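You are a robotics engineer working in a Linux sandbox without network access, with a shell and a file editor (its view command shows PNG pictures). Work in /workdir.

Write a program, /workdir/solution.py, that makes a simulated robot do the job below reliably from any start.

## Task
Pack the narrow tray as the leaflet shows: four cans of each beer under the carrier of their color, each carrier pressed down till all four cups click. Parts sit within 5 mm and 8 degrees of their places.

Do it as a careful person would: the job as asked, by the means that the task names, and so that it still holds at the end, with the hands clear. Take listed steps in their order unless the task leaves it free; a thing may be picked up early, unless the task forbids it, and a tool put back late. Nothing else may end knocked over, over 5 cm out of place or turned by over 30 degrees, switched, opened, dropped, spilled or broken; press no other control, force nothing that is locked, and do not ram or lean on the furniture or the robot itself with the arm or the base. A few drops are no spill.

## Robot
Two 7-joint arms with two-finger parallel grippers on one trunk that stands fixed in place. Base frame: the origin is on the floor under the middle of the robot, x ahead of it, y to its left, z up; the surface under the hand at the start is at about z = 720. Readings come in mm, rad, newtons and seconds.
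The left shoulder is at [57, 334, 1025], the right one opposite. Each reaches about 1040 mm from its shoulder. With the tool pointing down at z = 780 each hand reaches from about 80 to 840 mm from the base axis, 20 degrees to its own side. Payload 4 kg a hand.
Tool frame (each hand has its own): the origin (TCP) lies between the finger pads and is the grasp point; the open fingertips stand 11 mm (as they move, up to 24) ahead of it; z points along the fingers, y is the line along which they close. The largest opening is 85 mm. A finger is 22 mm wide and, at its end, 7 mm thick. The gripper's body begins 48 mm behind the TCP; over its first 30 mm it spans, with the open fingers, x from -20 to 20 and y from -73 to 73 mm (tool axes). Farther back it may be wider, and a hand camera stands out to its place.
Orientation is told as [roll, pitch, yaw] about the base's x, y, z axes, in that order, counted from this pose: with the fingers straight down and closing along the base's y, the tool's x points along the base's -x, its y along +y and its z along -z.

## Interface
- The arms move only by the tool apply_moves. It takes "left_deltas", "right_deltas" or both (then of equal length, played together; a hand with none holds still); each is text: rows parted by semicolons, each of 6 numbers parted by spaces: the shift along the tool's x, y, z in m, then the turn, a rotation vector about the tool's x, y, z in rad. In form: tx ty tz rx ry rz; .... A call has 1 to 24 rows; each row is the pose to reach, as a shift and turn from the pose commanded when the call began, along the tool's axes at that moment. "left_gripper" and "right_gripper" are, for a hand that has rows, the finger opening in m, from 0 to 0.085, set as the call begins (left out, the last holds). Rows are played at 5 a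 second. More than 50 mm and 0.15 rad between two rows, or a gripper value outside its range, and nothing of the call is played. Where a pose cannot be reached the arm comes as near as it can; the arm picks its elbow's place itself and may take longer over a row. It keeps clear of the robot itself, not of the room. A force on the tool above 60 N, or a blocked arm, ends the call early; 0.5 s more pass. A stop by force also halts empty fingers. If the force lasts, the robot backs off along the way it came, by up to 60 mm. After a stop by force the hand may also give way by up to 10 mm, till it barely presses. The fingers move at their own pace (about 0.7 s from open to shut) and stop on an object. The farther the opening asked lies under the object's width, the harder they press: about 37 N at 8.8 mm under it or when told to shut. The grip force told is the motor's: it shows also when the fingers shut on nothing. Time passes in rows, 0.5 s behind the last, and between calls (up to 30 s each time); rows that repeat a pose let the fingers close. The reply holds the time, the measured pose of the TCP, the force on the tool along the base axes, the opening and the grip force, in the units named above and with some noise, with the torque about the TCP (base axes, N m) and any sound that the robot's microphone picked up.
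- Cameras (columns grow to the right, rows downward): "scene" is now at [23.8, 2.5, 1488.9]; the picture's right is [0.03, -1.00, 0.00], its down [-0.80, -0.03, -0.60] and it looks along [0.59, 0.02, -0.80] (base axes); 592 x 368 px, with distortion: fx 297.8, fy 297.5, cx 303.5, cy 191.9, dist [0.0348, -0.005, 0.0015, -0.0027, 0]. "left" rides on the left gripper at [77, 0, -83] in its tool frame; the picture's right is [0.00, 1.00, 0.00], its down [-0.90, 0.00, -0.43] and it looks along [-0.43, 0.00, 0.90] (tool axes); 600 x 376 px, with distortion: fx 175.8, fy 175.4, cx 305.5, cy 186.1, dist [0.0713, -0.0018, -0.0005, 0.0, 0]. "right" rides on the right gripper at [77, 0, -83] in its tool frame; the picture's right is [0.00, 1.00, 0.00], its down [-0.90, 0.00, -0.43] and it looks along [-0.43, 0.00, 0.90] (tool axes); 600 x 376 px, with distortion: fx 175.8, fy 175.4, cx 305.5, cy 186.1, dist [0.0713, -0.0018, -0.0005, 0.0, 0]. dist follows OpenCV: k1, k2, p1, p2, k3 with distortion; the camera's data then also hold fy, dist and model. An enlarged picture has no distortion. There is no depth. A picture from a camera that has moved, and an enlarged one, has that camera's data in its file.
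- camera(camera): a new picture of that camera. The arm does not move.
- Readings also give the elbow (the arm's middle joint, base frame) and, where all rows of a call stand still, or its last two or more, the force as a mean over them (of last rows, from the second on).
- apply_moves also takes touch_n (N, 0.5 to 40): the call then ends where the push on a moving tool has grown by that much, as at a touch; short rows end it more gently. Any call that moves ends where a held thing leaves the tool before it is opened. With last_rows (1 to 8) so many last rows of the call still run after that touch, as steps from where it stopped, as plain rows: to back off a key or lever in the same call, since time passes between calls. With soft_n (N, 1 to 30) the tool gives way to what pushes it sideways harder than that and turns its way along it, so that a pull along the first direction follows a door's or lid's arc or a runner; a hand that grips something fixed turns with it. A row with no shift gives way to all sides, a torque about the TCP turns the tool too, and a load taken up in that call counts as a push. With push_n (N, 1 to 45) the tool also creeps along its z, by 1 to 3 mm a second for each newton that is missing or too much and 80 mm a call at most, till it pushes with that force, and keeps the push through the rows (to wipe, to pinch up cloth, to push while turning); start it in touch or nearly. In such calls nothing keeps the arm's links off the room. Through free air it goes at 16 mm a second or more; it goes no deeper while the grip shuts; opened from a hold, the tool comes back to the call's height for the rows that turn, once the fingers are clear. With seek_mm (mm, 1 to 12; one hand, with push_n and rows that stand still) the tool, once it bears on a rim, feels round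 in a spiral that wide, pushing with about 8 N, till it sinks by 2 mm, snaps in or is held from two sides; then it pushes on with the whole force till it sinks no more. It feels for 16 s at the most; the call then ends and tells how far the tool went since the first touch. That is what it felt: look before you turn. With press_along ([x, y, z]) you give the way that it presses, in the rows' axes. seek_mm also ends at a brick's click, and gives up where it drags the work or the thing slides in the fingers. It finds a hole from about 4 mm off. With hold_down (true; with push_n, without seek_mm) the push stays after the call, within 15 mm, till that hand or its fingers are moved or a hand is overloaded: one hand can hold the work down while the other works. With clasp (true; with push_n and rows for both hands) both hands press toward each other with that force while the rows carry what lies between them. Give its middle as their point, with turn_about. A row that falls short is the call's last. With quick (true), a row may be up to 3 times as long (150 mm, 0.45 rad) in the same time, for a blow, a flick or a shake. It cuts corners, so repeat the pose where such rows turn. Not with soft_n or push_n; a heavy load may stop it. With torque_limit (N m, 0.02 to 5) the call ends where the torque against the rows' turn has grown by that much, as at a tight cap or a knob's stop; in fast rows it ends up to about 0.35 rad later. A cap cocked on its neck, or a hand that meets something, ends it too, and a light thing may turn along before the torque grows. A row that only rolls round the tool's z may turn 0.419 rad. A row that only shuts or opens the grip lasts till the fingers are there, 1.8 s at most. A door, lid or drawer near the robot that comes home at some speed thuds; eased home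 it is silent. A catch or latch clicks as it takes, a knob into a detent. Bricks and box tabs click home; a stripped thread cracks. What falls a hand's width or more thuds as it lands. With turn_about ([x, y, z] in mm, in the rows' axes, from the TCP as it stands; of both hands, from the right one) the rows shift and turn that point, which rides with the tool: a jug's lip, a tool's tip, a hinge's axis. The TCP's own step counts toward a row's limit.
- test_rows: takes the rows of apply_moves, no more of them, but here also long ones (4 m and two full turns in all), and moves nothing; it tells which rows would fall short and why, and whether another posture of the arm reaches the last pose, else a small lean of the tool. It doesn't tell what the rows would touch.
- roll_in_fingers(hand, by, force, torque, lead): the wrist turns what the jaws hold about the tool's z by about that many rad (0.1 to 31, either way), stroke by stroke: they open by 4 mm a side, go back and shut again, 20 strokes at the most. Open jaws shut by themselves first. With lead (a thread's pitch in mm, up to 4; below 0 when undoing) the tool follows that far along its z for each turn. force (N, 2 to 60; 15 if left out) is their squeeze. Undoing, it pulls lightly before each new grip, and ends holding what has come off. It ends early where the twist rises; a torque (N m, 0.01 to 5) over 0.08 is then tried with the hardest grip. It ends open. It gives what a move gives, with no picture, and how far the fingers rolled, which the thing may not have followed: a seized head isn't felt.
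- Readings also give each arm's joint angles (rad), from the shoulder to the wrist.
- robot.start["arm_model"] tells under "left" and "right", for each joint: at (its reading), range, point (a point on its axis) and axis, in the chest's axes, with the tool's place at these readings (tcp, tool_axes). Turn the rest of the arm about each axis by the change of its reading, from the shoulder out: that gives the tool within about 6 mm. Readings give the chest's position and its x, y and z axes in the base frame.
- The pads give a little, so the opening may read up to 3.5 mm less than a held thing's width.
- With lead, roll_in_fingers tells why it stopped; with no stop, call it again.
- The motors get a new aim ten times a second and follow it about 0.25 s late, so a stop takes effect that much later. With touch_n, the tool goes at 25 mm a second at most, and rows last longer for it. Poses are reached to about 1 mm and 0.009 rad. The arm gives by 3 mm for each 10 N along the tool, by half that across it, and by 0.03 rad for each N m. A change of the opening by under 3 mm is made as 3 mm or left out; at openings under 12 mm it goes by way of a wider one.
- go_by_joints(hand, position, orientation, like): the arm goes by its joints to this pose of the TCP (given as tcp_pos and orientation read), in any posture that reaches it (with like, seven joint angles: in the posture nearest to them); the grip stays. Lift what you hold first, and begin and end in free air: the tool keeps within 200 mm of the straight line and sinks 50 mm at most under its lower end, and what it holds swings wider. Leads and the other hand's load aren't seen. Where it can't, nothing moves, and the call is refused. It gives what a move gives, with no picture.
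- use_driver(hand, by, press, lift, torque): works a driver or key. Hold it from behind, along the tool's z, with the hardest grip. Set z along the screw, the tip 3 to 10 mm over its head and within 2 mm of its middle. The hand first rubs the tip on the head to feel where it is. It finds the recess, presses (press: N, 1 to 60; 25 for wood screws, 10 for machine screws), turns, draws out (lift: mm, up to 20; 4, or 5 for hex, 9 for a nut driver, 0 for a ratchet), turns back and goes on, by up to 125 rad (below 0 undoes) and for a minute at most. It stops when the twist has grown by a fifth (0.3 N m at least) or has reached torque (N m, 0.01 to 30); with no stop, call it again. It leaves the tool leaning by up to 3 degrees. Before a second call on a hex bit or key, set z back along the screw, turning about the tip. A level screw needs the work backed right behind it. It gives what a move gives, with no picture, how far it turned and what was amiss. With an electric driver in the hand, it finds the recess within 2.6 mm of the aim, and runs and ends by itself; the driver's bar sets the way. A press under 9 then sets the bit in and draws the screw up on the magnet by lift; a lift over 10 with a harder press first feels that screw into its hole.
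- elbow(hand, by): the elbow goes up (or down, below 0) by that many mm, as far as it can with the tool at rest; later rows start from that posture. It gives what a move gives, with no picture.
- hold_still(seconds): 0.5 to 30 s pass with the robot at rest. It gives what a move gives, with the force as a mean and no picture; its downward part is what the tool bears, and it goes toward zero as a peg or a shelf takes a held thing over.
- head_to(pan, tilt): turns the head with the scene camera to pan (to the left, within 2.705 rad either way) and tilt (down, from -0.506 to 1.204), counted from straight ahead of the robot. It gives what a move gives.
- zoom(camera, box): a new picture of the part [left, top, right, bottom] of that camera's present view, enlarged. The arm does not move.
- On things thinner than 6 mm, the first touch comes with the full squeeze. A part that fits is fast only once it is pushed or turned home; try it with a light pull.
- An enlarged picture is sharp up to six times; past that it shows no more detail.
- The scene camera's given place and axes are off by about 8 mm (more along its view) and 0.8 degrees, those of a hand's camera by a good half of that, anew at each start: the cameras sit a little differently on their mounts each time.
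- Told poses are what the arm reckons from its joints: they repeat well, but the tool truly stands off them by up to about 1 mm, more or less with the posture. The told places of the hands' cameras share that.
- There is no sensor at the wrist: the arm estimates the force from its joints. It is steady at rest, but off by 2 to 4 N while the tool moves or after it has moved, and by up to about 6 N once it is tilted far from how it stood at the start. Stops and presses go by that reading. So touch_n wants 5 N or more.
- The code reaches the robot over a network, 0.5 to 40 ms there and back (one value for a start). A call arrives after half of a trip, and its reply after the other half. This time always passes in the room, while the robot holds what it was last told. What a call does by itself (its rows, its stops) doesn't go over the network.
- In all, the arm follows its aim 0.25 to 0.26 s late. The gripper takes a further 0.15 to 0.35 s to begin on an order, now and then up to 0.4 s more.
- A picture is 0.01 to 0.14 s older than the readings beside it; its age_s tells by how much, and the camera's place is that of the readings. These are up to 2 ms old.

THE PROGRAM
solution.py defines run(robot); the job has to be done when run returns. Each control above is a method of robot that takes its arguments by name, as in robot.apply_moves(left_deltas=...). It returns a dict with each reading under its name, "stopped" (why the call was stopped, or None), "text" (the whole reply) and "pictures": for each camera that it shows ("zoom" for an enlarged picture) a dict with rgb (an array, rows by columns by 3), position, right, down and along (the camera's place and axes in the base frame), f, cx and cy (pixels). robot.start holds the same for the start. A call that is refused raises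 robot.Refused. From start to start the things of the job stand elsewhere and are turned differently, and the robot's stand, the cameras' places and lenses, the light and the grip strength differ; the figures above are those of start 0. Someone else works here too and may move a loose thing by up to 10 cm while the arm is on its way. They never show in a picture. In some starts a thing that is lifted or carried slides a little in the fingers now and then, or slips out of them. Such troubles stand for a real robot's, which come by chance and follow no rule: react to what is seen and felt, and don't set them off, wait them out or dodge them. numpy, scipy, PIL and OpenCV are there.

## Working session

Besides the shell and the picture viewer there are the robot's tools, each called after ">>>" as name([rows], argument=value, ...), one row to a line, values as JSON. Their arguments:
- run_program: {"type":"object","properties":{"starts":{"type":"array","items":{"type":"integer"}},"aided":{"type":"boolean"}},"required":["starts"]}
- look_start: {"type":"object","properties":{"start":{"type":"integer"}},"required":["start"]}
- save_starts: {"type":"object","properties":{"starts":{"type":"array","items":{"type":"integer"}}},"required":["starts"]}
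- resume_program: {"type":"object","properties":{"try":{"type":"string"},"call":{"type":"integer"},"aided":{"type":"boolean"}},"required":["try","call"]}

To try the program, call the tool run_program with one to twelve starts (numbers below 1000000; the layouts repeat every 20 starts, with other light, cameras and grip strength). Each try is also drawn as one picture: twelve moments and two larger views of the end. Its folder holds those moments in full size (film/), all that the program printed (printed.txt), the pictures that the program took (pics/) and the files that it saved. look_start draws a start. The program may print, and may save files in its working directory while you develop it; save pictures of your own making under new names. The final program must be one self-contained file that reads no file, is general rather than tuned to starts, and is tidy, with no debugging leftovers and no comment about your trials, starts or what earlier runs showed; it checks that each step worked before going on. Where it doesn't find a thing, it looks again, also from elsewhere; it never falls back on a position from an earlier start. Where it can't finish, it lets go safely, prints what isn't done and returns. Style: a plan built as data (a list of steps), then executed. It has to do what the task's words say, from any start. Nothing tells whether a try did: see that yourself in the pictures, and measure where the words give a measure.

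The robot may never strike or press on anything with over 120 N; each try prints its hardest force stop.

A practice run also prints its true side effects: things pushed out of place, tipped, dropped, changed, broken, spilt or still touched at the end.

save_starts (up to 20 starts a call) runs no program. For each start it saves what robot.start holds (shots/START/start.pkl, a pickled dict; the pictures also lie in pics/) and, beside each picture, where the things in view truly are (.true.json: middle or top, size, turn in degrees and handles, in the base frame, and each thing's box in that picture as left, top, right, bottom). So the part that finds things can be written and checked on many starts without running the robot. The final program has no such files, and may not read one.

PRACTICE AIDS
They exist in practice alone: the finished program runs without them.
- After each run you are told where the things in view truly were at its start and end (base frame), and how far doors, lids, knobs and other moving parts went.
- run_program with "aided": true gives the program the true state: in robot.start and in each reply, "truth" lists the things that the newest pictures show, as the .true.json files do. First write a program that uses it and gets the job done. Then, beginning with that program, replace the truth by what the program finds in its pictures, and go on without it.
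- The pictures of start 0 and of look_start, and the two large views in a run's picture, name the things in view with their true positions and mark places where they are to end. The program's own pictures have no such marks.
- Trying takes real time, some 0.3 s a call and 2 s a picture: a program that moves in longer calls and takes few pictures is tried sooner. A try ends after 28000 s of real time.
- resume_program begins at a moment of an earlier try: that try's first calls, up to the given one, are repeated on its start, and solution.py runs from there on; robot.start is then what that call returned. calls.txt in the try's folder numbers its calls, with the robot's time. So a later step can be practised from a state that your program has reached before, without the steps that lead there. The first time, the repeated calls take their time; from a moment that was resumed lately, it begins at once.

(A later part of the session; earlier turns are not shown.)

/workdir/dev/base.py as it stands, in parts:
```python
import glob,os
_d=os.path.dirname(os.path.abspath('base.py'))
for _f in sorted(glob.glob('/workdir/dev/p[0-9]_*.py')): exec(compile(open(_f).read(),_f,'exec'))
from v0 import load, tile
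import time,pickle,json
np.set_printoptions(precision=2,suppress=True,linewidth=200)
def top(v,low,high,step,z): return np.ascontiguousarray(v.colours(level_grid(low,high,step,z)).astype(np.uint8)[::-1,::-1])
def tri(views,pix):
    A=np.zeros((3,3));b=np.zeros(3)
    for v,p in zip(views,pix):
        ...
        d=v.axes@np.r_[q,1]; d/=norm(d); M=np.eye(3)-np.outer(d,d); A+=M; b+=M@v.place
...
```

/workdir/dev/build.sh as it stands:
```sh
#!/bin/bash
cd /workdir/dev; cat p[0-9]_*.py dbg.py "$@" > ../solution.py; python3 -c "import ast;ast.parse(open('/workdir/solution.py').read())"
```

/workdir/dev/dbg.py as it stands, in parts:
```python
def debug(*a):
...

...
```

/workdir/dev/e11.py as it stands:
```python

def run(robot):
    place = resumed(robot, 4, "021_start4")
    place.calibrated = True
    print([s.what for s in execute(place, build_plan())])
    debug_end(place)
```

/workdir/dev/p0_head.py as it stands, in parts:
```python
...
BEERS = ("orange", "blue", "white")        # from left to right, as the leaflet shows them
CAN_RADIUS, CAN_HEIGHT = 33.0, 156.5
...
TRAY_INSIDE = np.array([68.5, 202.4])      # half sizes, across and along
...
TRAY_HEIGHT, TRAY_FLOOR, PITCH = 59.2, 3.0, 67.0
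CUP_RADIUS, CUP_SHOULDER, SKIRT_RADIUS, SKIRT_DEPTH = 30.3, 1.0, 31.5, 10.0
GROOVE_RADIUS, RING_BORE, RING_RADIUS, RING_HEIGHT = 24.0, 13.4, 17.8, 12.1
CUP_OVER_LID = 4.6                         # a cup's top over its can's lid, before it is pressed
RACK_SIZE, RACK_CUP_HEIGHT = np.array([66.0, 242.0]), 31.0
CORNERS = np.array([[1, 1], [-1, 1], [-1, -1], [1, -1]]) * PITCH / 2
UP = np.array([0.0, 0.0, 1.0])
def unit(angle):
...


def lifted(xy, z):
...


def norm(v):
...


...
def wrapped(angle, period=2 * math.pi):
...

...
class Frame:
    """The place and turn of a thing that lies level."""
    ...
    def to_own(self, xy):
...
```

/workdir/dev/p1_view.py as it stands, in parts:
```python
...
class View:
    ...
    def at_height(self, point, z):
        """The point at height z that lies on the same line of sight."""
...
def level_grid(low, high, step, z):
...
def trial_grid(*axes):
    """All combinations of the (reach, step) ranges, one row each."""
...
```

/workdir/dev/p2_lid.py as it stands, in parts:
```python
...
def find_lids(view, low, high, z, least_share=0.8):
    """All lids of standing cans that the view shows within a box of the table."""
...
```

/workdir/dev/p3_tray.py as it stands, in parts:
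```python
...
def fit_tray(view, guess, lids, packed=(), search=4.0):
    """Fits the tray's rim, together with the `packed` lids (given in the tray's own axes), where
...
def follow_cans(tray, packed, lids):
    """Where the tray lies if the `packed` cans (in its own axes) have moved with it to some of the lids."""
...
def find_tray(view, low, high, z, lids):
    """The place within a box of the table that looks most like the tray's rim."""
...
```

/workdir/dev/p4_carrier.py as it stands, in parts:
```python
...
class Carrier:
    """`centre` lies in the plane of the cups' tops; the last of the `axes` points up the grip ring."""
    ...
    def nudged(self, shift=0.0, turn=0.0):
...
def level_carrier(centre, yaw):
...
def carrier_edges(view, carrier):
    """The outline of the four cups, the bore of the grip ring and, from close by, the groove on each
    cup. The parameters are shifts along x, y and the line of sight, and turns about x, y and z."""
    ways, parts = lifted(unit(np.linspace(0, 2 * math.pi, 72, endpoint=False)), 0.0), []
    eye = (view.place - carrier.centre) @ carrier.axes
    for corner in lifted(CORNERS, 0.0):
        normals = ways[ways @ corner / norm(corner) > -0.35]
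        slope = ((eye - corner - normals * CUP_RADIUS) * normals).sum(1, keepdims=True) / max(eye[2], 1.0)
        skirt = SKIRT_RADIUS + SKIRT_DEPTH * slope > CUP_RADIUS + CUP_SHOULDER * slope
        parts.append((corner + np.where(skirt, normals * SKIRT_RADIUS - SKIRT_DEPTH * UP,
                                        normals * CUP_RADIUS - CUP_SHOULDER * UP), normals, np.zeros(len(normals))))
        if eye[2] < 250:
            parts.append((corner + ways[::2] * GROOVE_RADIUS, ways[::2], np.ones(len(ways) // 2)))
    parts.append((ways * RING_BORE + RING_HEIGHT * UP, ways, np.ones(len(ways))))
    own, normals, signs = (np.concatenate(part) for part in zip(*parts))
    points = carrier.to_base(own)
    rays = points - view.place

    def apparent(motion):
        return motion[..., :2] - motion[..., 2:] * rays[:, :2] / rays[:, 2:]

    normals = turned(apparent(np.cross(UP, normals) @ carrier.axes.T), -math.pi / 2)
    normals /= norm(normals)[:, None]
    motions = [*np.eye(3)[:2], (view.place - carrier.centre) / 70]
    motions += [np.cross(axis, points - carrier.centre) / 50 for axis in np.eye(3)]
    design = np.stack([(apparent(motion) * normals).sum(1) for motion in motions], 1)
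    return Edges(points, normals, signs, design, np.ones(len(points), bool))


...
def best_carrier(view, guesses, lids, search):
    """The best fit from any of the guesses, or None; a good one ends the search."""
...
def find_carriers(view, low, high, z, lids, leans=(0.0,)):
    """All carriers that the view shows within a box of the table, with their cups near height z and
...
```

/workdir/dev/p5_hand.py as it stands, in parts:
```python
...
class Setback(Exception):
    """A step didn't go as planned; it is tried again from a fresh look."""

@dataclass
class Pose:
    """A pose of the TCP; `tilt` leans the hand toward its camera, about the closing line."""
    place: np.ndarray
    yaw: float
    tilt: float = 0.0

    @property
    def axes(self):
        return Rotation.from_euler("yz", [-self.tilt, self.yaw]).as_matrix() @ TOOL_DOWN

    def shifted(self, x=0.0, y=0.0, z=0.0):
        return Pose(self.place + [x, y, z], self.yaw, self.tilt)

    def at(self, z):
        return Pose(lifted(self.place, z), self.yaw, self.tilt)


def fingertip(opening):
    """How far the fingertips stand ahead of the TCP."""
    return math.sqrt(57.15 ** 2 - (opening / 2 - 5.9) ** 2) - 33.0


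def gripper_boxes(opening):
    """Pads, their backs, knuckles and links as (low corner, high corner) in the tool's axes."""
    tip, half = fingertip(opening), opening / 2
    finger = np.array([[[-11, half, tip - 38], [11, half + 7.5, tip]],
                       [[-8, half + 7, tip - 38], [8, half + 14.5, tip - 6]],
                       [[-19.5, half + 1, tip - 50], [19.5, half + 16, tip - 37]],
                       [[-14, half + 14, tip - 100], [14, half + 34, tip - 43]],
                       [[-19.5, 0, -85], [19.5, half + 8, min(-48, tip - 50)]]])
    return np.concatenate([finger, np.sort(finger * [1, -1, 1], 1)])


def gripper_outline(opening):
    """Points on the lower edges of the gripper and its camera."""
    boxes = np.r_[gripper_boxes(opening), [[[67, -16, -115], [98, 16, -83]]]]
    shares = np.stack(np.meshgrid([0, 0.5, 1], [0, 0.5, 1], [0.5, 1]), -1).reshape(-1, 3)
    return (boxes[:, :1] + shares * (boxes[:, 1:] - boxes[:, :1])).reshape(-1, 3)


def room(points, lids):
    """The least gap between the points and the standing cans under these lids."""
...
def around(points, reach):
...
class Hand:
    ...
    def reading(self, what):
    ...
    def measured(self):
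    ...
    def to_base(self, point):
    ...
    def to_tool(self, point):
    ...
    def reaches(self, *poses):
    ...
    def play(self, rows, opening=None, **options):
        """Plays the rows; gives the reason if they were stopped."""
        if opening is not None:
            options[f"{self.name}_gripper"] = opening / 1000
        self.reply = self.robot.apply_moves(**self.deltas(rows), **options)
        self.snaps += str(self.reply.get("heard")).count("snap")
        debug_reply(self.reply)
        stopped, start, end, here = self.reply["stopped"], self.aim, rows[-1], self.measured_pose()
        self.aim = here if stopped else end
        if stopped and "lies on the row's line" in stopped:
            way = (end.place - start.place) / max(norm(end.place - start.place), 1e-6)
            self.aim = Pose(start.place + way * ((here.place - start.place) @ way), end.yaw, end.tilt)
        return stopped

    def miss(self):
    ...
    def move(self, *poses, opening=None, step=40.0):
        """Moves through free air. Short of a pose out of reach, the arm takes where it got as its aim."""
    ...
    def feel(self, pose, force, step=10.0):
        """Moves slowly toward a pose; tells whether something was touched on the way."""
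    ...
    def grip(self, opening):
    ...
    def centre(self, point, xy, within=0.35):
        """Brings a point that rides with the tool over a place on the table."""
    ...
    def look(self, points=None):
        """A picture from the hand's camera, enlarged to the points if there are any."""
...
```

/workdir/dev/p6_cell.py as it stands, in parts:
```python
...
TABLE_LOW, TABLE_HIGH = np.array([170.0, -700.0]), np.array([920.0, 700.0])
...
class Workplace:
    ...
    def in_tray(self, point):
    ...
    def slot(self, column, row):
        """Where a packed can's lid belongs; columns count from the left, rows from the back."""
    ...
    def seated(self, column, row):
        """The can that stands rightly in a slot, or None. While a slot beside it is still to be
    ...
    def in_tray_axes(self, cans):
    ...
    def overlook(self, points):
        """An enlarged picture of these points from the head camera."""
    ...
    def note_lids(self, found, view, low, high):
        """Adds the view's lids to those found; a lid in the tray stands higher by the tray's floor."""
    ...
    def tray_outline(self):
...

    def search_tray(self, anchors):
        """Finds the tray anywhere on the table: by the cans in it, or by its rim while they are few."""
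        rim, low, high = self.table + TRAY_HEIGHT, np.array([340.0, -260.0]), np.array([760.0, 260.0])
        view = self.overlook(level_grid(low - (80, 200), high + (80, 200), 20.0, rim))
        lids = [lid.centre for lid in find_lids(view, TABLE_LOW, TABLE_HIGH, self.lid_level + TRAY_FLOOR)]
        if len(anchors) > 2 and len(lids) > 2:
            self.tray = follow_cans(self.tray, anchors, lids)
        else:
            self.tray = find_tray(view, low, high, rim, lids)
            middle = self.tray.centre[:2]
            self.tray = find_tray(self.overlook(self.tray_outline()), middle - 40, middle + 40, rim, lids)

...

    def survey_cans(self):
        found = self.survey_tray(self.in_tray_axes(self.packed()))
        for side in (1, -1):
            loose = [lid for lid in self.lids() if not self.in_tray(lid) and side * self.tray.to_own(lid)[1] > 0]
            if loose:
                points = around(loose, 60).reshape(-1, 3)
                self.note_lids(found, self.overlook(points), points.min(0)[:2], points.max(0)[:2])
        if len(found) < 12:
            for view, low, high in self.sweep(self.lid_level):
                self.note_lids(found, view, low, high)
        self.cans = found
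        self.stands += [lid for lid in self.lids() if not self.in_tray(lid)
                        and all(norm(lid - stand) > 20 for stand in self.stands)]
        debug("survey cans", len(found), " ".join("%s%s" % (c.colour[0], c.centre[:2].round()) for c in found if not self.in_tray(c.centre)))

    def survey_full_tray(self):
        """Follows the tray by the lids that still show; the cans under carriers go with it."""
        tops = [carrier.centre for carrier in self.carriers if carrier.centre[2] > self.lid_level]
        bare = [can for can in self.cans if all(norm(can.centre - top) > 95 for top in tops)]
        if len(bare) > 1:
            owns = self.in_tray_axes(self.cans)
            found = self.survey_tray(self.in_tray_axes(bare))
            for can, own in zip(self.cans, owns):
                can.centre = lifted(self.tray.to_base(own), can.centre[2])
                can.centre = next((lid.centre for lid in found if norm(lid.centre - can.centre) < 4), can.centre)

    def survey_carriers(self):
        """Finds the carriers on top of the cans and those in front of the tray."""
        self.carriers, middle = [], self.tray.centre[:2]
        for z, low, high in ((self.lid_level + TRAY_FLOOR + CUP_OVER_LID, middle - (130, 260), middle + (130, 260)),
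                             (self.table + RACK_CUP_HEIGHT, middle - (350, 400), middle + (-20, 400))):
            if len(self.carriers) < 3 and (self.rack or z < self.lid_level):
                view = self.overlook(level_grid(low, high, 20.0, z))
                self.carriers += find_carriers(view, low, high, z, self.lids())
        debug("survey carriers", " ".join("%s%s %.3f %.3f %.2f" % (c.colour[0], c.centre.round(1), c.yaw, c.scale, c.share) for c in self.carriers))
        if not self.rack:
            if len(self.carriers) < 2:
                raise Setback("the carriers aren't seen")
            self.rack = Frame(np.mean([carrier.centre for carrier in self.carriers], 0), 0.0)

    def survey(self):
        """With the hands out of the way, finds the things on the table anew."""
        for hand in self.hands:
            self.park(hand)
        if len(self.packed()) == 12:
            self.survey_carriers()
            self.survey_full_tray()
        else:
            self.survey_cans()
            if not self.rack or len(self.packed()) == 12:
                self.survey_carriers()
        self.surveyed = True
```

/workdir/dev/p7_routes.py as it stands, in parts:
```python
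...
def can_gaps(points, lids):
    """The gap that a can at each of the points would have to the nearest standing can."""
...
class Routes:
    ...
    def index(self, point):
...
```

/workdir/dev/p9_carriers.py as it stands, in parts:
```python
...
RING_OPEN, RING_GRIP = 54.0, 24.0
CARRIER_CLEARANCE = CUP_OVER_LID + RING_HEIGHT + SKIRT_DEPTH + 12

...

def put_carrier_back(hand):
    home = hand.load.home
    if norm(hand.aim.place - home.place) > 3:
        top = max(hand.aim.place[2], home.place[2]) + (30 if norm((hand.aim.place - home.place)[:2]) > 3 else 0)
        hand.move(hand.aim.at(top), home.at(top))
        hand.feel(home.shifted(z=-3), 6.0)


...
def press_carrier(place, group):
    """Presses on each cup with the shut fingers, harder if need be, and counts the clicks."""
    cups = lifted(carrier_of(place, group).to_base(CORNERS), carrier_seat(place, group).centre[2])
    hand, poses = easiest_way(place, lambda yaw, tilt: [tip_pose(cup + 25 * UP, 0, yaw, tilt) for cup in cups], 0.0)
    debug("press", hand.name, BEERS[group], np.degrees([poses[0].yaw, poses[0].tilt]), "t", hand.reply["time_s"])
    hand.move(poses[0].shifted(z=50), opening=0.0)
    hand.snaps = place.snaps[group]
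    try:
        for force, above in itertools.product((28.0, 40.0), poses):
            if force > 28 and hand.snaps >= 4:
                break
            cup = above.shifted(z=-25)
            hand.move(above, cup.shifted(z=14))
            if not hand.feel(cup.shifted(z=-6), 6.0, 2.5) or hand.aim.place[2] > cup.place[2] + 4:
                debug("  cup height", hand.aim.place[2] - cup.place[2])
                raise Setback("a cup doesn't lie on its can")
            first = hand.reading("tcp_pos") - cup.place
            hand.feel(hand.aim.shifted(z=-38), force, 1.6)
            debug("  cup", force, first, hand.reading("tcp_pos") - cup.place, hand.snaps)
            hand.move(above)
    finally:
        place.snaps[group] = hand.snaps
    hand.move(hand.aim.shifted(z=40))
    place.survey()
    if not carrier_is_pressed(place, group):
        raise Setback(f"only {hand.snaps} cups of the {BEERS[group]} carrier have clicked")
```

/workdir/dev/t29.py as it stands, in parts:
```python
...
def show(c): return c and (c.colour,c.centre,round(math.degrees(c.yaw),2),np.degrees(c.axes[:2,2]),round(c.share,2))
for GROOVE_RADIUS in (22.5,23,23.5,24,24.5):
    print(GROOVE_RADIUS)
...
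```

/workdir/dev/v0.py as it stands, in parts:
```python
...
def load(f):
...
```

View /tmp/m.png

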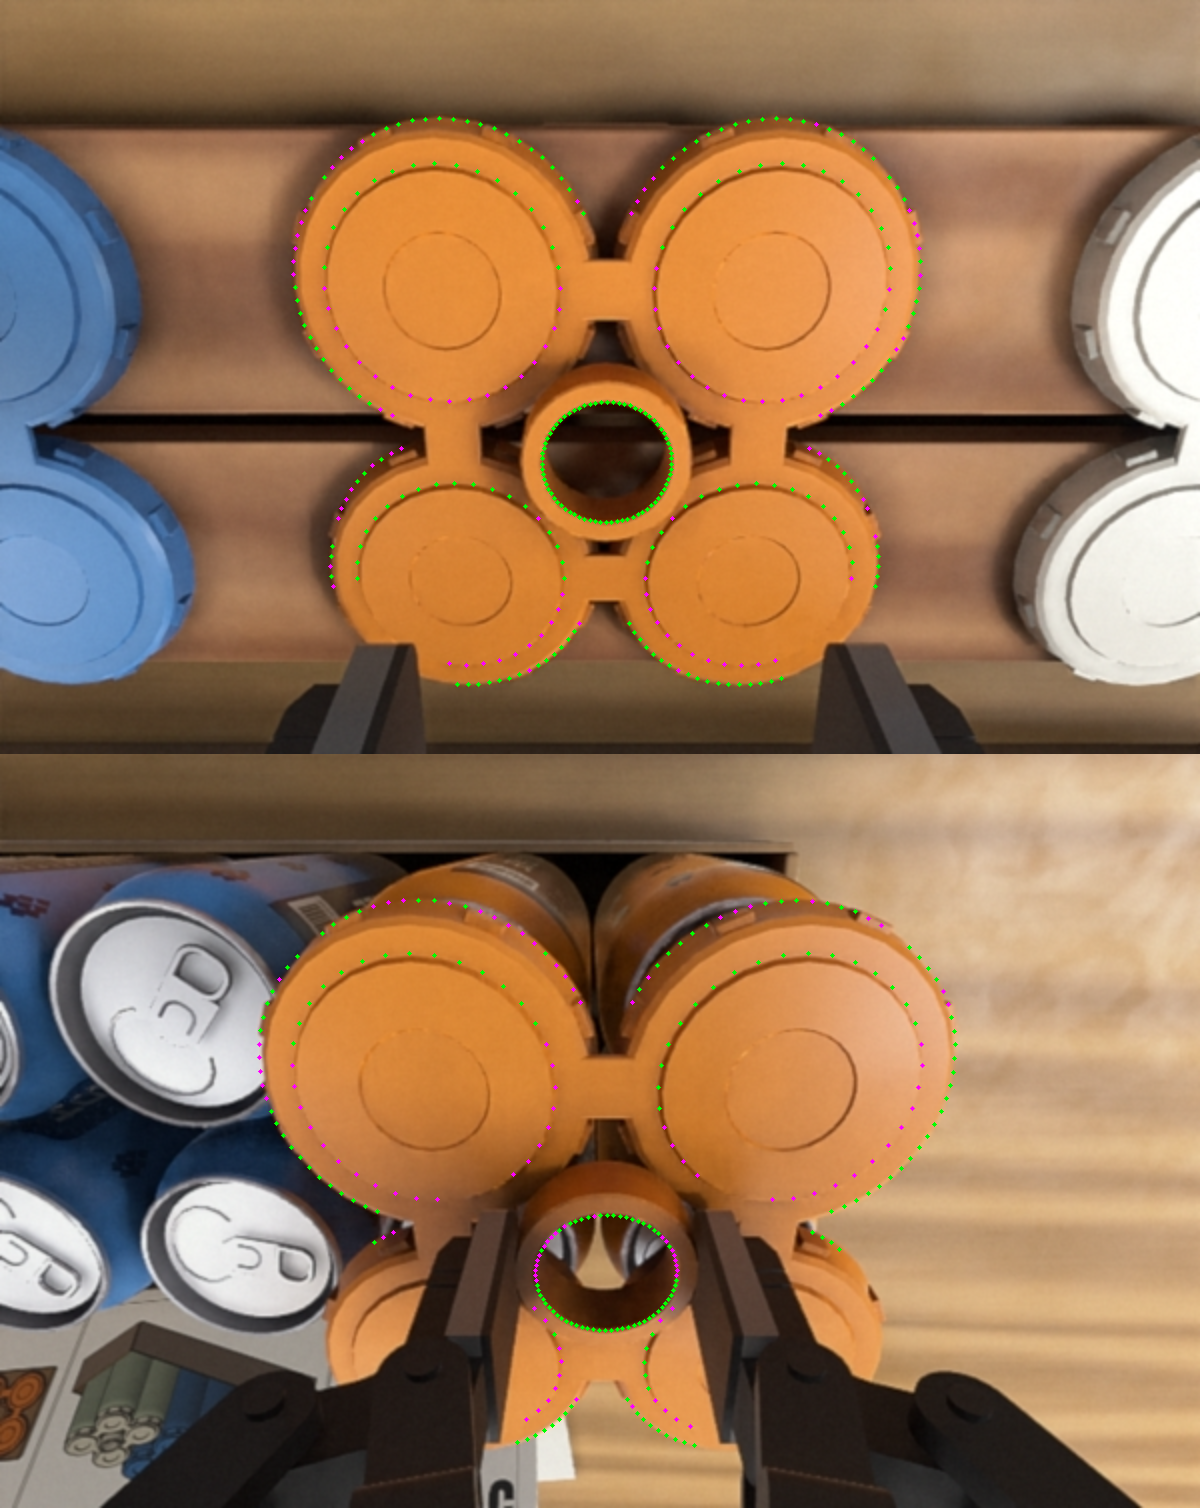

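```bash
cd /workdir/dev; python3 - <<'E'
s=open('p4_carrier.py').read()
s=s.replace('''        if eye[2] < 250:
            parts.append((corner + ways[::2] * GROOVE_RADIUS, ways[::2], np.ones(len(ways) // 2)))
    parts.append((ways * RING_BORE + RING_HEIGHT * UP, ways, np.ones(len(ways))))
''','''        facing = ways[(ways @ (eye - corner) > 0.3 * eye[2]) & (norm(eye) < 300)]
        parts.append((corner + facing * DISC_RADIUS, facing, np.ones(len(facing))))
    parts.append((ways * RING_BORE + RING_HEIGHT * UP, ways, 1.0 * (ways @ eye < 0)))
''').replace("from close by, the groove on each\n    cup.","from close by, the shaded side of\n    the disc on each cup.").replace("The parameters are shifts along x, y and the line of sight, and turns about x, y and z.","The parameters are shifts along x, y and the line of sight, and three turns.")
open('p4_carrier.py','w').write(s)
E
sed -i 's/GROOVE_RADIUS, RING_BORE/DISC_RADIUS, RING_BORE/' p0_head.py; sed -i 's/GROOVE_RADIUS/DISC_RADIUS/g; s/(22.5,23,23.5,24,24.5)/(23.5,23.8,24.1)/; s/496/497/' t29.py; python3 t29.py
```

```text
23.5
   ('orange', array([404.01, -90.12, 750.89]), 0.15, array([0.06, 0.06]), np.float64(0.76)) 0.18
   ('orange', array([403.91, -90.37, 750.71]), 0.31, array([-0.1 , -0.39]), np.float64(0.8)) 0.11
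   ('orange', array([403.96, -89.91, 750.73]), 0.31, array([-0.24, -0.48]), np.float64(0.74)) 0.09
   ('orange', array([580.69,  45.62, 918.79]), 0.13, array([-0.04,  0.11]), np.float64(0.67)) 0.08
   ('blue', array([ 405.37, -255.51,  750.56]), 0.05, array([-0.21,  0.31]), np.float64(0.78)) 0.08
23.8
   ('orange', array([404.02, -90.12, 750.93]), 0.15, array([0.1 , 0.05]), np.float64(0.81)) 0.08
   ('orange', array([404.03, -90.38, 750.63]), 0.28, array([-0.06, -0.31]), np.float64(0.83)) 0.07
   ('orange', array([404.09, -89.91, 750.62]), 0.28, array([-0.18, -0.4 ]), np.float64(0.74)) 0.08
   ('orange', array([580.86,  45.67, 918.66]), 0.12, array([0.05, 0.1 ]), np.float64(0.73)) 0.09
   ('blue', array([ 405.43, -255.49,  750.51]), 0.05, array([-0.2 ,  0.29]), np.float64(0.8)) 0.09
24.1
   ('orange', array([404.1 , -90.13, 750.96]), 0.13, array([0.1 , 0.11]), np.float64(0.82)) 0.09
   ('orange', array([404.13, -90.39, 750.6 ]), 0.26, array([-0.01, -0.26]), np.float64(0.85)) 0.09
   ('orange', array([404.16, -89.89, 750.58]), 0.26, array([-0.14, -0.36]), np.float64(0.72)) 0.09
   ('orange', array([581.1 ,  45.75, 918.5 ]), 0.14, array([0.13, 0.09]), np.float64(0.74)) 0.08
   ('blue', array([ 405.53, -255.46,  750.49]), 0.05, array([-0.17,  0.26]), np.float64(0.82)) 0.09
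[('blue', array([578.38, -88.56, 885.84]), -0.09, array([ 0.13, -0.01]), np.float64(0.84)), ('orange', array([580.6 ,  43.39, 882.86]), 0.75, array([-0.03, -0.03]), np.float64(0.88))] 0.749042272567749
[('orange', array([580.6 ,  43.39, 882.87]), 0.75, array([-0.03, -0.03]), np.float64(0.87))] 0.9007129669189453
[('blue', array([579.07, -88.61, 892.21]), -5.68, array([0.13, 0.08]), np.float64(0.85)), ('orange', array([580.68,  43.85, 882.7 ]), 0.83, array([-0.03, -0.06]), np.float64(0.85))] 0.7944955825805664
[] 0.9864223003387451
[('white', array([403.57,  74.53, 752.74]), 0.24, array([ 0.09, -0.3 ]), np.float64(0.92)), ('blue', array([ 406.68, -255.4 ,  748.69]), 0.37, array([-0.43, -0.36]), np.float64(0.86)), ('orange', array([407.3 , -90.27, 746.64]), 0.4, array([-0.49, -0.46]), np.float64(0.77))] 0.7922520637512207
[('blue', array([ 425.4 , -266.75,  716.87]), 7.46, array([-9.34, -0.39]), np.float64(0.63)), ('white', array([403.57,  74.53, 752.74]), 0.24, array([ 0.1, -0.3]), np.float64(0.92)), ('orange', array([409.15, -91.68, 745.13]), 3.94, array([-5.05,  4.05]), np.float64(0.62))] 0.9393799304962158
```

```bash
cd /workdir/dev; python3 - <<'E'
s=open('p6_cell.py').read()
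a=s.index("    def search_tray(self, anchors):"); b=s.index("    def survey_cans(self):")
s=s[:a]+'''    def cups_on_top(self):
        """The places of the cups that lie on top of the cans, each at the height of a lid."""
        return [lifted(cup, self.lid_level + TRAY_FLOOR) for carrier in self.carriers
                if carrier.centre[2] > self.lid_level for cup in carrier.to_base(lifted(CORNERS, 0.0))]

    def search_tray(self, packed):
        """Finds the tray anywhere on the table: by the cans in it, or by its rim while they are few."""
        rim, low, high = self.table + TRAY_HEIGHT, np.array([340.0, -260.0]), np.array([760.0, 260.0])
        view = self.overlook(level_grid(low - (80, 200), high + (80, 200), 20.0, rim))
        lids = [lid.centre for lid in find_lids(view, TABLE_LOW, TABLE_HIGH, self.lid_level + TRAY_FLOOR)]
        lids += self.cups_on_top()
        if len(packed) > 2 and len(lids) > 2:
            self.tray = follow_cans(self.tray, packed, lids)
        else:
            self.tray = find_tray(view, low, high, rim, lids)
            middle = self.tray.centre[:2]
            self.tray = find_tray(self.overlook(self.tray_outline()), middle - 40, middle + 40, rim, lids)

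    def survey_tray(self):
        """Finds the tray anew, helped by the places of the packed cans in it; gives the cans seen in it."""
        known, packed = self.tray, self.in_tray_axes(self.packed())
        for attempt, helping in enumerate((packed, packed, [])):
            if attempt or not known:
                self.search_tray(helping)
            outline, found = self.tray_outline(), []
            view = self.overlook(outline)
            self.note_lids(found, view, outline.min(0)[:2] - 60, outline.max(0)[:2] + 60)
            lids = [can.centre for can in found]
            covered = [can_gaps(self.tray.to_base(own), self.cups_on_top()) < 0 for own in helping]
            shown = [own for own in helping if can_gaps(self.tray.to_base(own), lids) < 9 - 2 * CAN_RADIUS]
            bare = [own for own, hidden in zip(helping, covered) if not hidden]
            lids += [lifted(self.tray.to_base(own), self.slot(0, 0)[2]) for own in itertools.compress(helping, covered)]
            tray, share = fit_tray(view, self.tray, lids, shown if len(shown) > len(bare) / 3 else bare, 8.0)
            debug("survey tray", tray.centre, math.degrees(tray.yaw), share)
            if share > 0.62:
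                shift = norm(tray.centre - self.tray.centre) + abs(tray.yaw - self.tray.yaw) * TRAY_INSIDE[1]
                self.tray = tray if shift > 1.0 or not helping else self.tray
                debug("  packed", " ".join("%s%s" % (c.colour[0], (lambda o: o - (np.floor(o / PITCH) + 0.5) * PITCH)(self.tray.to_own(c.centre)).round(1)) for c in sorted(found, key=lambda c: -c.centre[1]) if self.in_tray(c.centre)))
                return [can for can in found if self.in_tray(can.centre)]
            self.tray = known
        raise Setback("the tray isn't seen")

'''+s[b:]
s=s.replace("found = self.survey_tray(self.in_tray_axes(self.packed()))","found = self.survey_tray()")
a=s.index("    def survey_full_tray(self):"); b=s.index("    def survey(self):")
s=s[:a]+'''    def survey_full_tray(self):
        """Follows the tray and the lids that still show; the cans under carriers go with the tray."""
        owns = self.in_tray_axes(self.cans)
        found = self.survey_tray()
        for can, own in zip(self.cans, owns):
            can.centre = lifted(self.tray.to_base(own), can.centre[2])
            can.centre = next((lid.centre for lid in found if norm(lid.centre - can.centre) < 4), can.centre)

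    def survey_carriers(self):
        """Finds the carriers in front of the tray and on top of the cans, level ones first."""
        found, middle = {}, self.tray.centre[:2]
        boxes = [(middle - (350, 400), middle + (-20, 400), self.table + RACK_CUP_HEIGHT)]
        if self.rack:
            boxes += [(middle - (130, 260), middle + (130, 260), self.lid_level + TRAY_FLOOR + CUP_OVER_LID)]
        views = [(self.overlook(level_grid(low, high, 20.0, z)), low, high, z) for low, high, z in boxes]
        for leans, view in itertools.product(((0.0,), (0.15, 0.3), (0.45, 0.6)), views):
            if sum(carrier.share > 0.72 for carrier in found.values()) < 3:
                for carrier in find_carriers(*view, self.lids(), leans):
                    found[carrier.colour] = max(carrier, found.get(carrier.colour, carrier), key=lambda fit: fit.share)
        self.carriers = list(found.values())
        debug("survey carriers", " ".join("%s%s yaw %.1f lean %.1f %.2f" % (c.colour[0], c.centre.round(1), math.degrees(c.yaw), math.degrees(c.lean), c.share) for c in self.carriers))
        if not self.rack:
            if len(self.carriers) < 2:
                raise Setback("the carriers aren't seen")
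            self.rack = Frame(np.mean([carrier.centre for carrier in self.carriers], 0), 0.0)

'''+s[b:]
open('p6_cell.py','w').write(s)

s=open('p9_carriers.py').read()
a=s.index("@dataclass\nclass HeldCarrier"); b=s.index("def put_carrier_back")
s=s[:a]+'''@dataclass
class HeldCarrier:
    """`centre` and `axes` are in the tool's axes; `home` is the pose in which it was taken."""
    centre: np.ndarray
    axes: np.ndarray
    home: Pose


def tip_pose(point, opening, yaw, tilt, ground=UP):
    """The pose with the fingertips' middle over a point and their lowest edge in the plane through it
    that has the normal `ground`."""
    pose = Pose(point, yaw, tilt)
    across = np.abs(ground @ pose.axes[:, :2]) @ [11, opening / 2 + 7]
    return pose.shifted(*ground * across - pose.axes[:, 2] * fingertip(opening))


def ring_pose(carrier, yaw, tilt):
    """The pose in which the fingers hold a carrier's ring, tilted so far from the ring's axis."""
    normal = carrier.axes[:, 2]
    slope = math.atan2(-normal[:2] @ unit(yaw), normal[2])
    return tip_pose(carrier.centre + 1.5 * normal, 2 * RING_RADIUS, yaw, tilt + slope, normal)


def easiest_way(place, poses_for, opening, ground=UP):
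    """The hand, and the poses that `poses_for(yaw, tilt)` gives, that lie best in reach and clear of
    the cans, the fingers closing along a plane with the normal `ground`."""
    outline, options = gripper_outline(opening), []
    for hand, yaw, tilt in itertools.product(place.hands, np.radians(np.arange(-150, 151, 7.5)), np.radians([0, 8, 15, 22])):
        poses = poses_for(yaw, tilt)
        slack = min(map(hand.slack, poses))
        gap = min(room(pose.place + outline @ pose.axes.T, place.lids()) for pose in poses[:2]) if slack > 0 else 0
        if gap > 2:
            askew = max(0, abs(ground @ poses[0].axes[:, 1]) - 0.03)
            options.append((max(0, 50 - slack) / 10 + 10 * tilt + 0.5 * abs(yaw) + max(0, 20 - gap) / 5 + 60 * askew, hand, poses))
    for _, hand, poses in sorted(options, key=lambda option: option[0])[:12]:
        if hand.reaches(*poses):
            return hand, poses
    raise Setback("the carrier is out of reach")


def carrier_seat(place, group):
    """Where a carrier fits best on its four cans."""
    slots = [(2 * group + column, row) for column, row in np.ndindex(2, 2)]
    lids = np.array([place.seated(*slot).centre for slot in slots])
    due = np.array([place.slot(*slot) for slot in slots])
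    turn = np.cross(due - due.mean(0), lids - lids.mean(0))[:, 2].sum() / (2 * PITCH ** 2)
    return level_carrier(lids.mean(0) + CUP_OVER_LID * UP, place.tray.yaw + turn)


def turn_onto(seat, carrier):
    return wrapped(seat.yaw - carrier.yaw, math.pi / 2)


def carrier_of(place, group):
    return next((carrier for carrier in place.carriers if carrier.colour == BEERS[group]), None)


def carrier_is_laid(place, group):
    carrier, seat = carrier_of(place, group), carrier_seat(place, group)
    return place.snaps[group] > 0 or bool(carrier) and carrier.lean < 0.05 and abs(turn_onto(seat, carrier)) < 0.05 \\
        and norm(place.head.at_height(carrier.centre, seat.centre[2]) - seat.centre) < 3.8


def sight_carrier(place, hand, known):
    """The carrier as the hand's camera sees it from close by."""
    view = hand.look(around(known.centre, 90))
    guesses = [known.nudged(shift * (view.place - known.centre)) for shift in (0, 0.06, -0.06)]
    carrier = best_carrier(view, guesses, place.lids(), 7.0)
    if not carrier:
        raise Setback("the carrier isn't where it was")
    debug(" sighted", carrier.centre - known.centre, math.degrees(carrier.yaw - known.yaw), math.degrees(carrier.lean), carrier.share)
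    return carrier


def note_held_carrier(hand, carrier):
    hand.load.centre, hand.load.axes = hand.to_tool(carrier.centre), hand.measured()[1].T @ carrier.axes


def sight_held_carrier(hand):
    """How the carrier sits in the fingers now; it may have turned or slid there."""
    axes = hand.measured()[1]
    known = Carrier(hand.to_base(hand.load.centre), axes @ hand.load.axes)
    changes = sorted(trial_grid((0.36, 0.18), (0.3, 0.15), (4, 4)), key=lambda change: norm(change * [1, 1, 0.02]))
    guesses = [known.nudged(slide * axes[:, 2], turn * UP + pitch * axes[:, 1]) for turn, pitch, slide in changes]
    carrier = best_carrier(hand.look(around(known.centre, 90)), guesses, (), 5.0)
    if not carrier:
        raise Setback("the carrier isn't seen in the fingers")
    debug(" held", carrier.centre - known.centre, math.degrees(carrier.yaw - known.yaw), np.degrees(carrier.axes[:2, 2]), carrier.share)
    note_held_carrier(hand, carrier)
    return carrier


def pick_carrier(place, group):
    """Takes a carrier by its ring; gives the hand and the poses that bring it over its cans."""
    known, seat = carrier_of(place, group), carrier_seat(place, group)
    if not known:
        raise Setback(f"the {BEERS[group]} carrier isn't seen")

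    def poses_for(yaw, tilt):
        pick, drop = ring_pose(known, yaw, tilt), ring_pose(seat, yaw + turn_onto(seat, known), tilt)
        top = max(drop.place[2] + CARRIER_CLEARANCE, pick.place[2] + 20) + 65 * math.sin(known.lean)
        return [pick.shifted(*80 * known.axes[:, 2]), pick, pick.at(top), drop.at(top), drop]

    hand, (hover, pick, top, over, drop) = easiest_way(place, poses_for, RING_OPEN, known.axes[:, 2])
    debug("lay", hand.name, BEERS[group], known.centre, seat.centre, np.degrees([pick.yaw, drop.yaw, pick.tilt]), "t", hand.reply["time_s"])
    hand.move(hover.at(max(hover.place[2], place.lid_level + 90)), hover, opening=RING_OPEN)
    carrier = sight_carrier(place, hand, known)
    pick = ring_pose(carrier, pick.yaw, drop.tilt)
    hand.move(pick.shifted(*22 * carrier.axes[:, 2]))
    if hand.feel(pick, 8.0, 4.0) and hand.aim.place[2] > pick.place[2] + 4:
        raise Setback("the fingers met something on the way down to the ring")
    hand.load = HeldCarrier(np.zeros(3), np.eye(3), hand.aim)
    note_held_carrier(hand, carrier)
    if abs(hand.grip(RING_GRIP) - 2 * RING_RADIUS) > 3:
        raise Setback("the fingers didn't close on the ring")
    return hand, [hand.aim.at(top.place[2])] * 2 + [over]


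def square_carrier(hand, seat):
    """Holds the carrier level and square, a little above its seat."""
    for _ in range(3):
        carrier = sight_held_carrier(hand)
        normal, turn = carrier.axes[:, 2], turn_onto(seat, carrier)
        pitch = math.atan2(normal[:2] @ unit(hand.aim.yaw), normal[2])
        pose = Pose(seat.centre + lifted(-hand.bias, 16.0), hand.aim.yaw + turn, hand.aim.tilt + pitch)
        pose = pose.shifted(*-pose.axes @ hand.load.centre)
        hand.move(pose.at(hand.aim.place[2]), pose, step=12.0)
        if math.hypot(turn, pitch) < 0.03:
            break
    hand.centre(hand.load.centre, seat.centre[:2] - hand.bias)


def lay_carrier(place, group):
    """Lays a carrier on its four cans; where it catches on their rims, it is squared anew."""
    (hand, way), seat = pick_carrier(place, group), carrier_seat(place, group)
    hand.move(*way)
    for tries_left in (2, 1, 0):
        square_carrier(hand, seat)
        touched = hand.feel(hand.aim.shifted(z=-24), 7.0, 2.0)
        height = hand.to_base(hand.load.centre)[2] - seat.centre[2]
        debug(" laid", touched, hand.to_base(hand.load.centre) - seat.centre, hand.bias)
        if touched and (height < 5 or not tries_left):
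            break
        hand.move(hand.aim.shifted(z=22 - height))
    else:
        raise Setback("the carrier didn't meet the cans")
    hand.load = None
    hand.grip(RING_OPEN)
    hand.move(hand.aim.shifted(z=40), step=15.0)
    place.survey()
    if not carrier_is_laid(place, group):
        raise Setback(f"the {BEERS[group]} carrier doesn't lie square on its cans")


'''+s[b:]
s=s.replace("CARRIER_CLEARANCE = CUP_OVER_LID + RING_HEIGHT + SKIRT_DEPTH + 12","CARRIER_CLEARANCE = RING_HEIGHT + SKIRT_DEPTH + 12")
s=s.replace('''    cups = lifted(carrier_of(place, group).to_base(CORNERS), carrier_seat(place, group).centre[2])
''','''    seat = carrier_seat(place, group)
    cups = seat.to_base(lifted(CORNERS, 0.0))
''')
open('p9_carriers.py','w').write(s)
s=open('p5_hand.py').read()
s=s.replace('''            self.aim = Pose(start.place + way * ((here.place - start.place) @ way), end.yaw, end.tilt)
''','''            self.aim = Pose(start.place + way * ((here.place - start.place) @ way), end.yaw, end.tilt)
        if stopped: debug("   stop", stopped, start.place, end.place, here.place, len(rows), self.reading("contact_force"))
''')
open('p5_hand.py','w').write(s)
E
./build.sh res.py e11.py
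```

```text
(no output)
```

>>> resume_program(try="021_start4", call=449)

```text
start 4: the program ran to its end; ended at 764 s after 135 calls; force stops 0; side effects: none; picture: runs/027_start4/film.png
truly, at the start (base frame, mm): 
truly, at the end (base frame, mm): narrow can tray middle [582.0, -89.0, 750.0], turned -90.0 degrees; orange can carrier middle [582.0, 45.0, 883.0], turned -89.0 degrees; blue can carrier middle [583.0, -87.0, 883.0], turned -90.0 degrees; white can carrier middle [584.0, -220.0, 883.0], turned -90.0 degrees; amber ale can middle [615.0, 79.0, 802.0], turned -7.0 degrees; amber ale can middle [549.0, 78.0, 802.0], turned -125.0 degrees; amber ale can middle [549.0, 12.0, 802.0], turned 51.0 degrees; amber ale can middle [616.0, 12.0, 802.0], turned 55.0 degrees; pale ale can middle [616.0, -54.0, 802.0], turned -53.0 degrees; pale ale can middle [549.0, -54.0, 802.0], turned 13.0 degrees; pale ale can middle [549.0, -121.0, 802.0], turned 106.0 degrees; pale ale can middle [616.0, -120.0, 802.0], turned -86.0 degrees; wheat beer can middle [550.0, -187.0, 802.0], turned 163.0 degrees; wheat beer can middle [617.0, -187.0, 802.0], turned 109.0 degrees; wheat beer can middle [551.0, -254.0, 802.0], turned 164.0 degrees; wheat beer can middle [617.0, -253.0, 802.0], turned 47.0 degrees
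ose now lies on the row's line, as far along as the tool got [ 616.59 -187.76  922.1 ] [ 616.59 -187.76  902.1 ] [ 616.8 -188.5  909.7] 8 [1.2 1.  1.9]
  REPLY t=735.7 heard: snap
   stop stopped in row 14 (right hand): the force on the tool changed by as much as was asked; the commanded pose now lies on the row's line, as far along as the tool got [ 616.59 -187.76  909.7 ] [ 616.59 -187.76  871.7 ] [ 617.6 -187.6  908.9] 24 [0.7 0.5 4. ]
  cup 28.0 [ 0.21 -0.74  1.6 ] [1.01 0.16 0.8 ] 1
   stop stopped in row 7 (right hand): the force on the tool changed by as much as was asked; the commanded pose now lies on the row's line, as far along as the tool got [ 549.59 -188.3   922.1 ] [ 549.59 -188.3   902.1 ] [ 549.3 -189.   909.7] 8 [0.3 0.  1.2]
  REPLY t=742.9 heard: snap
   stop stopped in row 12 (right hand): the force on the tool changed by as much as was asked; the commanded pose now lies on the row's line, as far along as the tool got [ 549.59 -188.3   909.7 ] [ 549.59 -188.3   871.7 ] [ 549.9 -188.4  908.7] 24 [-0.1 -0.2  2.7]
  cup 28.0 [-0.29 -0.7   1.6 ] [ 0.31 -0.1   0.6 ] 2
   stop stopped in row 8 (right hand): the force on the tool changed by as much as was asked; the commanded pose now lies on the row's line, as far along as the tool got [ 550.14 -255.3   922.1 ] [ 550.14 -255.3   902.1 ] [ 550.2 -255.5  909.7] 8 [0.8 2.4 1.8]
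  REPLY t=750.1 heard: snap, snap
   stop stopped in row 12 (right hand): the force on the tool changed by as much as was asked; the commanded pose now lies on the row's line, as far along as the tool got [ 550.14 -255.3   909.7 ] [ 550.14 -255.3   871.7 ] [ 550.6 -256.6  908.2] 24 [1.2 0.9 3.6]
  cup 28.0 [ 0.06 -0.2   1.6 ] [ 0.46 -1.3   0.1 ] 4
   stop stopped in row 8 (right hand): the force on the tool changed by as much as was asked; the commanded pose now lies on the row's line, as far along as the tool got [ 617.13 -254.75  922.1 ] [ 617.13 -254.75  902.1 ] [ 617.2 -255.1  908.6] 8 [1.5 0.3 1.9]
   stop stopped in row 13 (right hand): the force on the tool changed by as much as was asked; the commanded pose now lies on the row's line, as far along as the tool got [ 617.13 -254.75  908.6 ] [ 617.13 -254.75  870.6 ] [ 618.  -255.2  908.4] 24 [ 1.4 -0.5  3.5]
  cup 28.0 [ 0.07 -0.35  0.5 ] [ 0.87 -0.45  0.3 ] 4
survey carriers b[581.  -87.2 883.9] yaw 0.2 lean 0.2 0.83 w[ 584.9 -220.5  881.6] yaw 0.6 lean 0.2 0.86 o[582.4  45.  882. ] yaw 0.7 lean 0.2 0.83
survey tray [581.55 -88.78 779.35] 0.143 0.667
  packed 
[]
```

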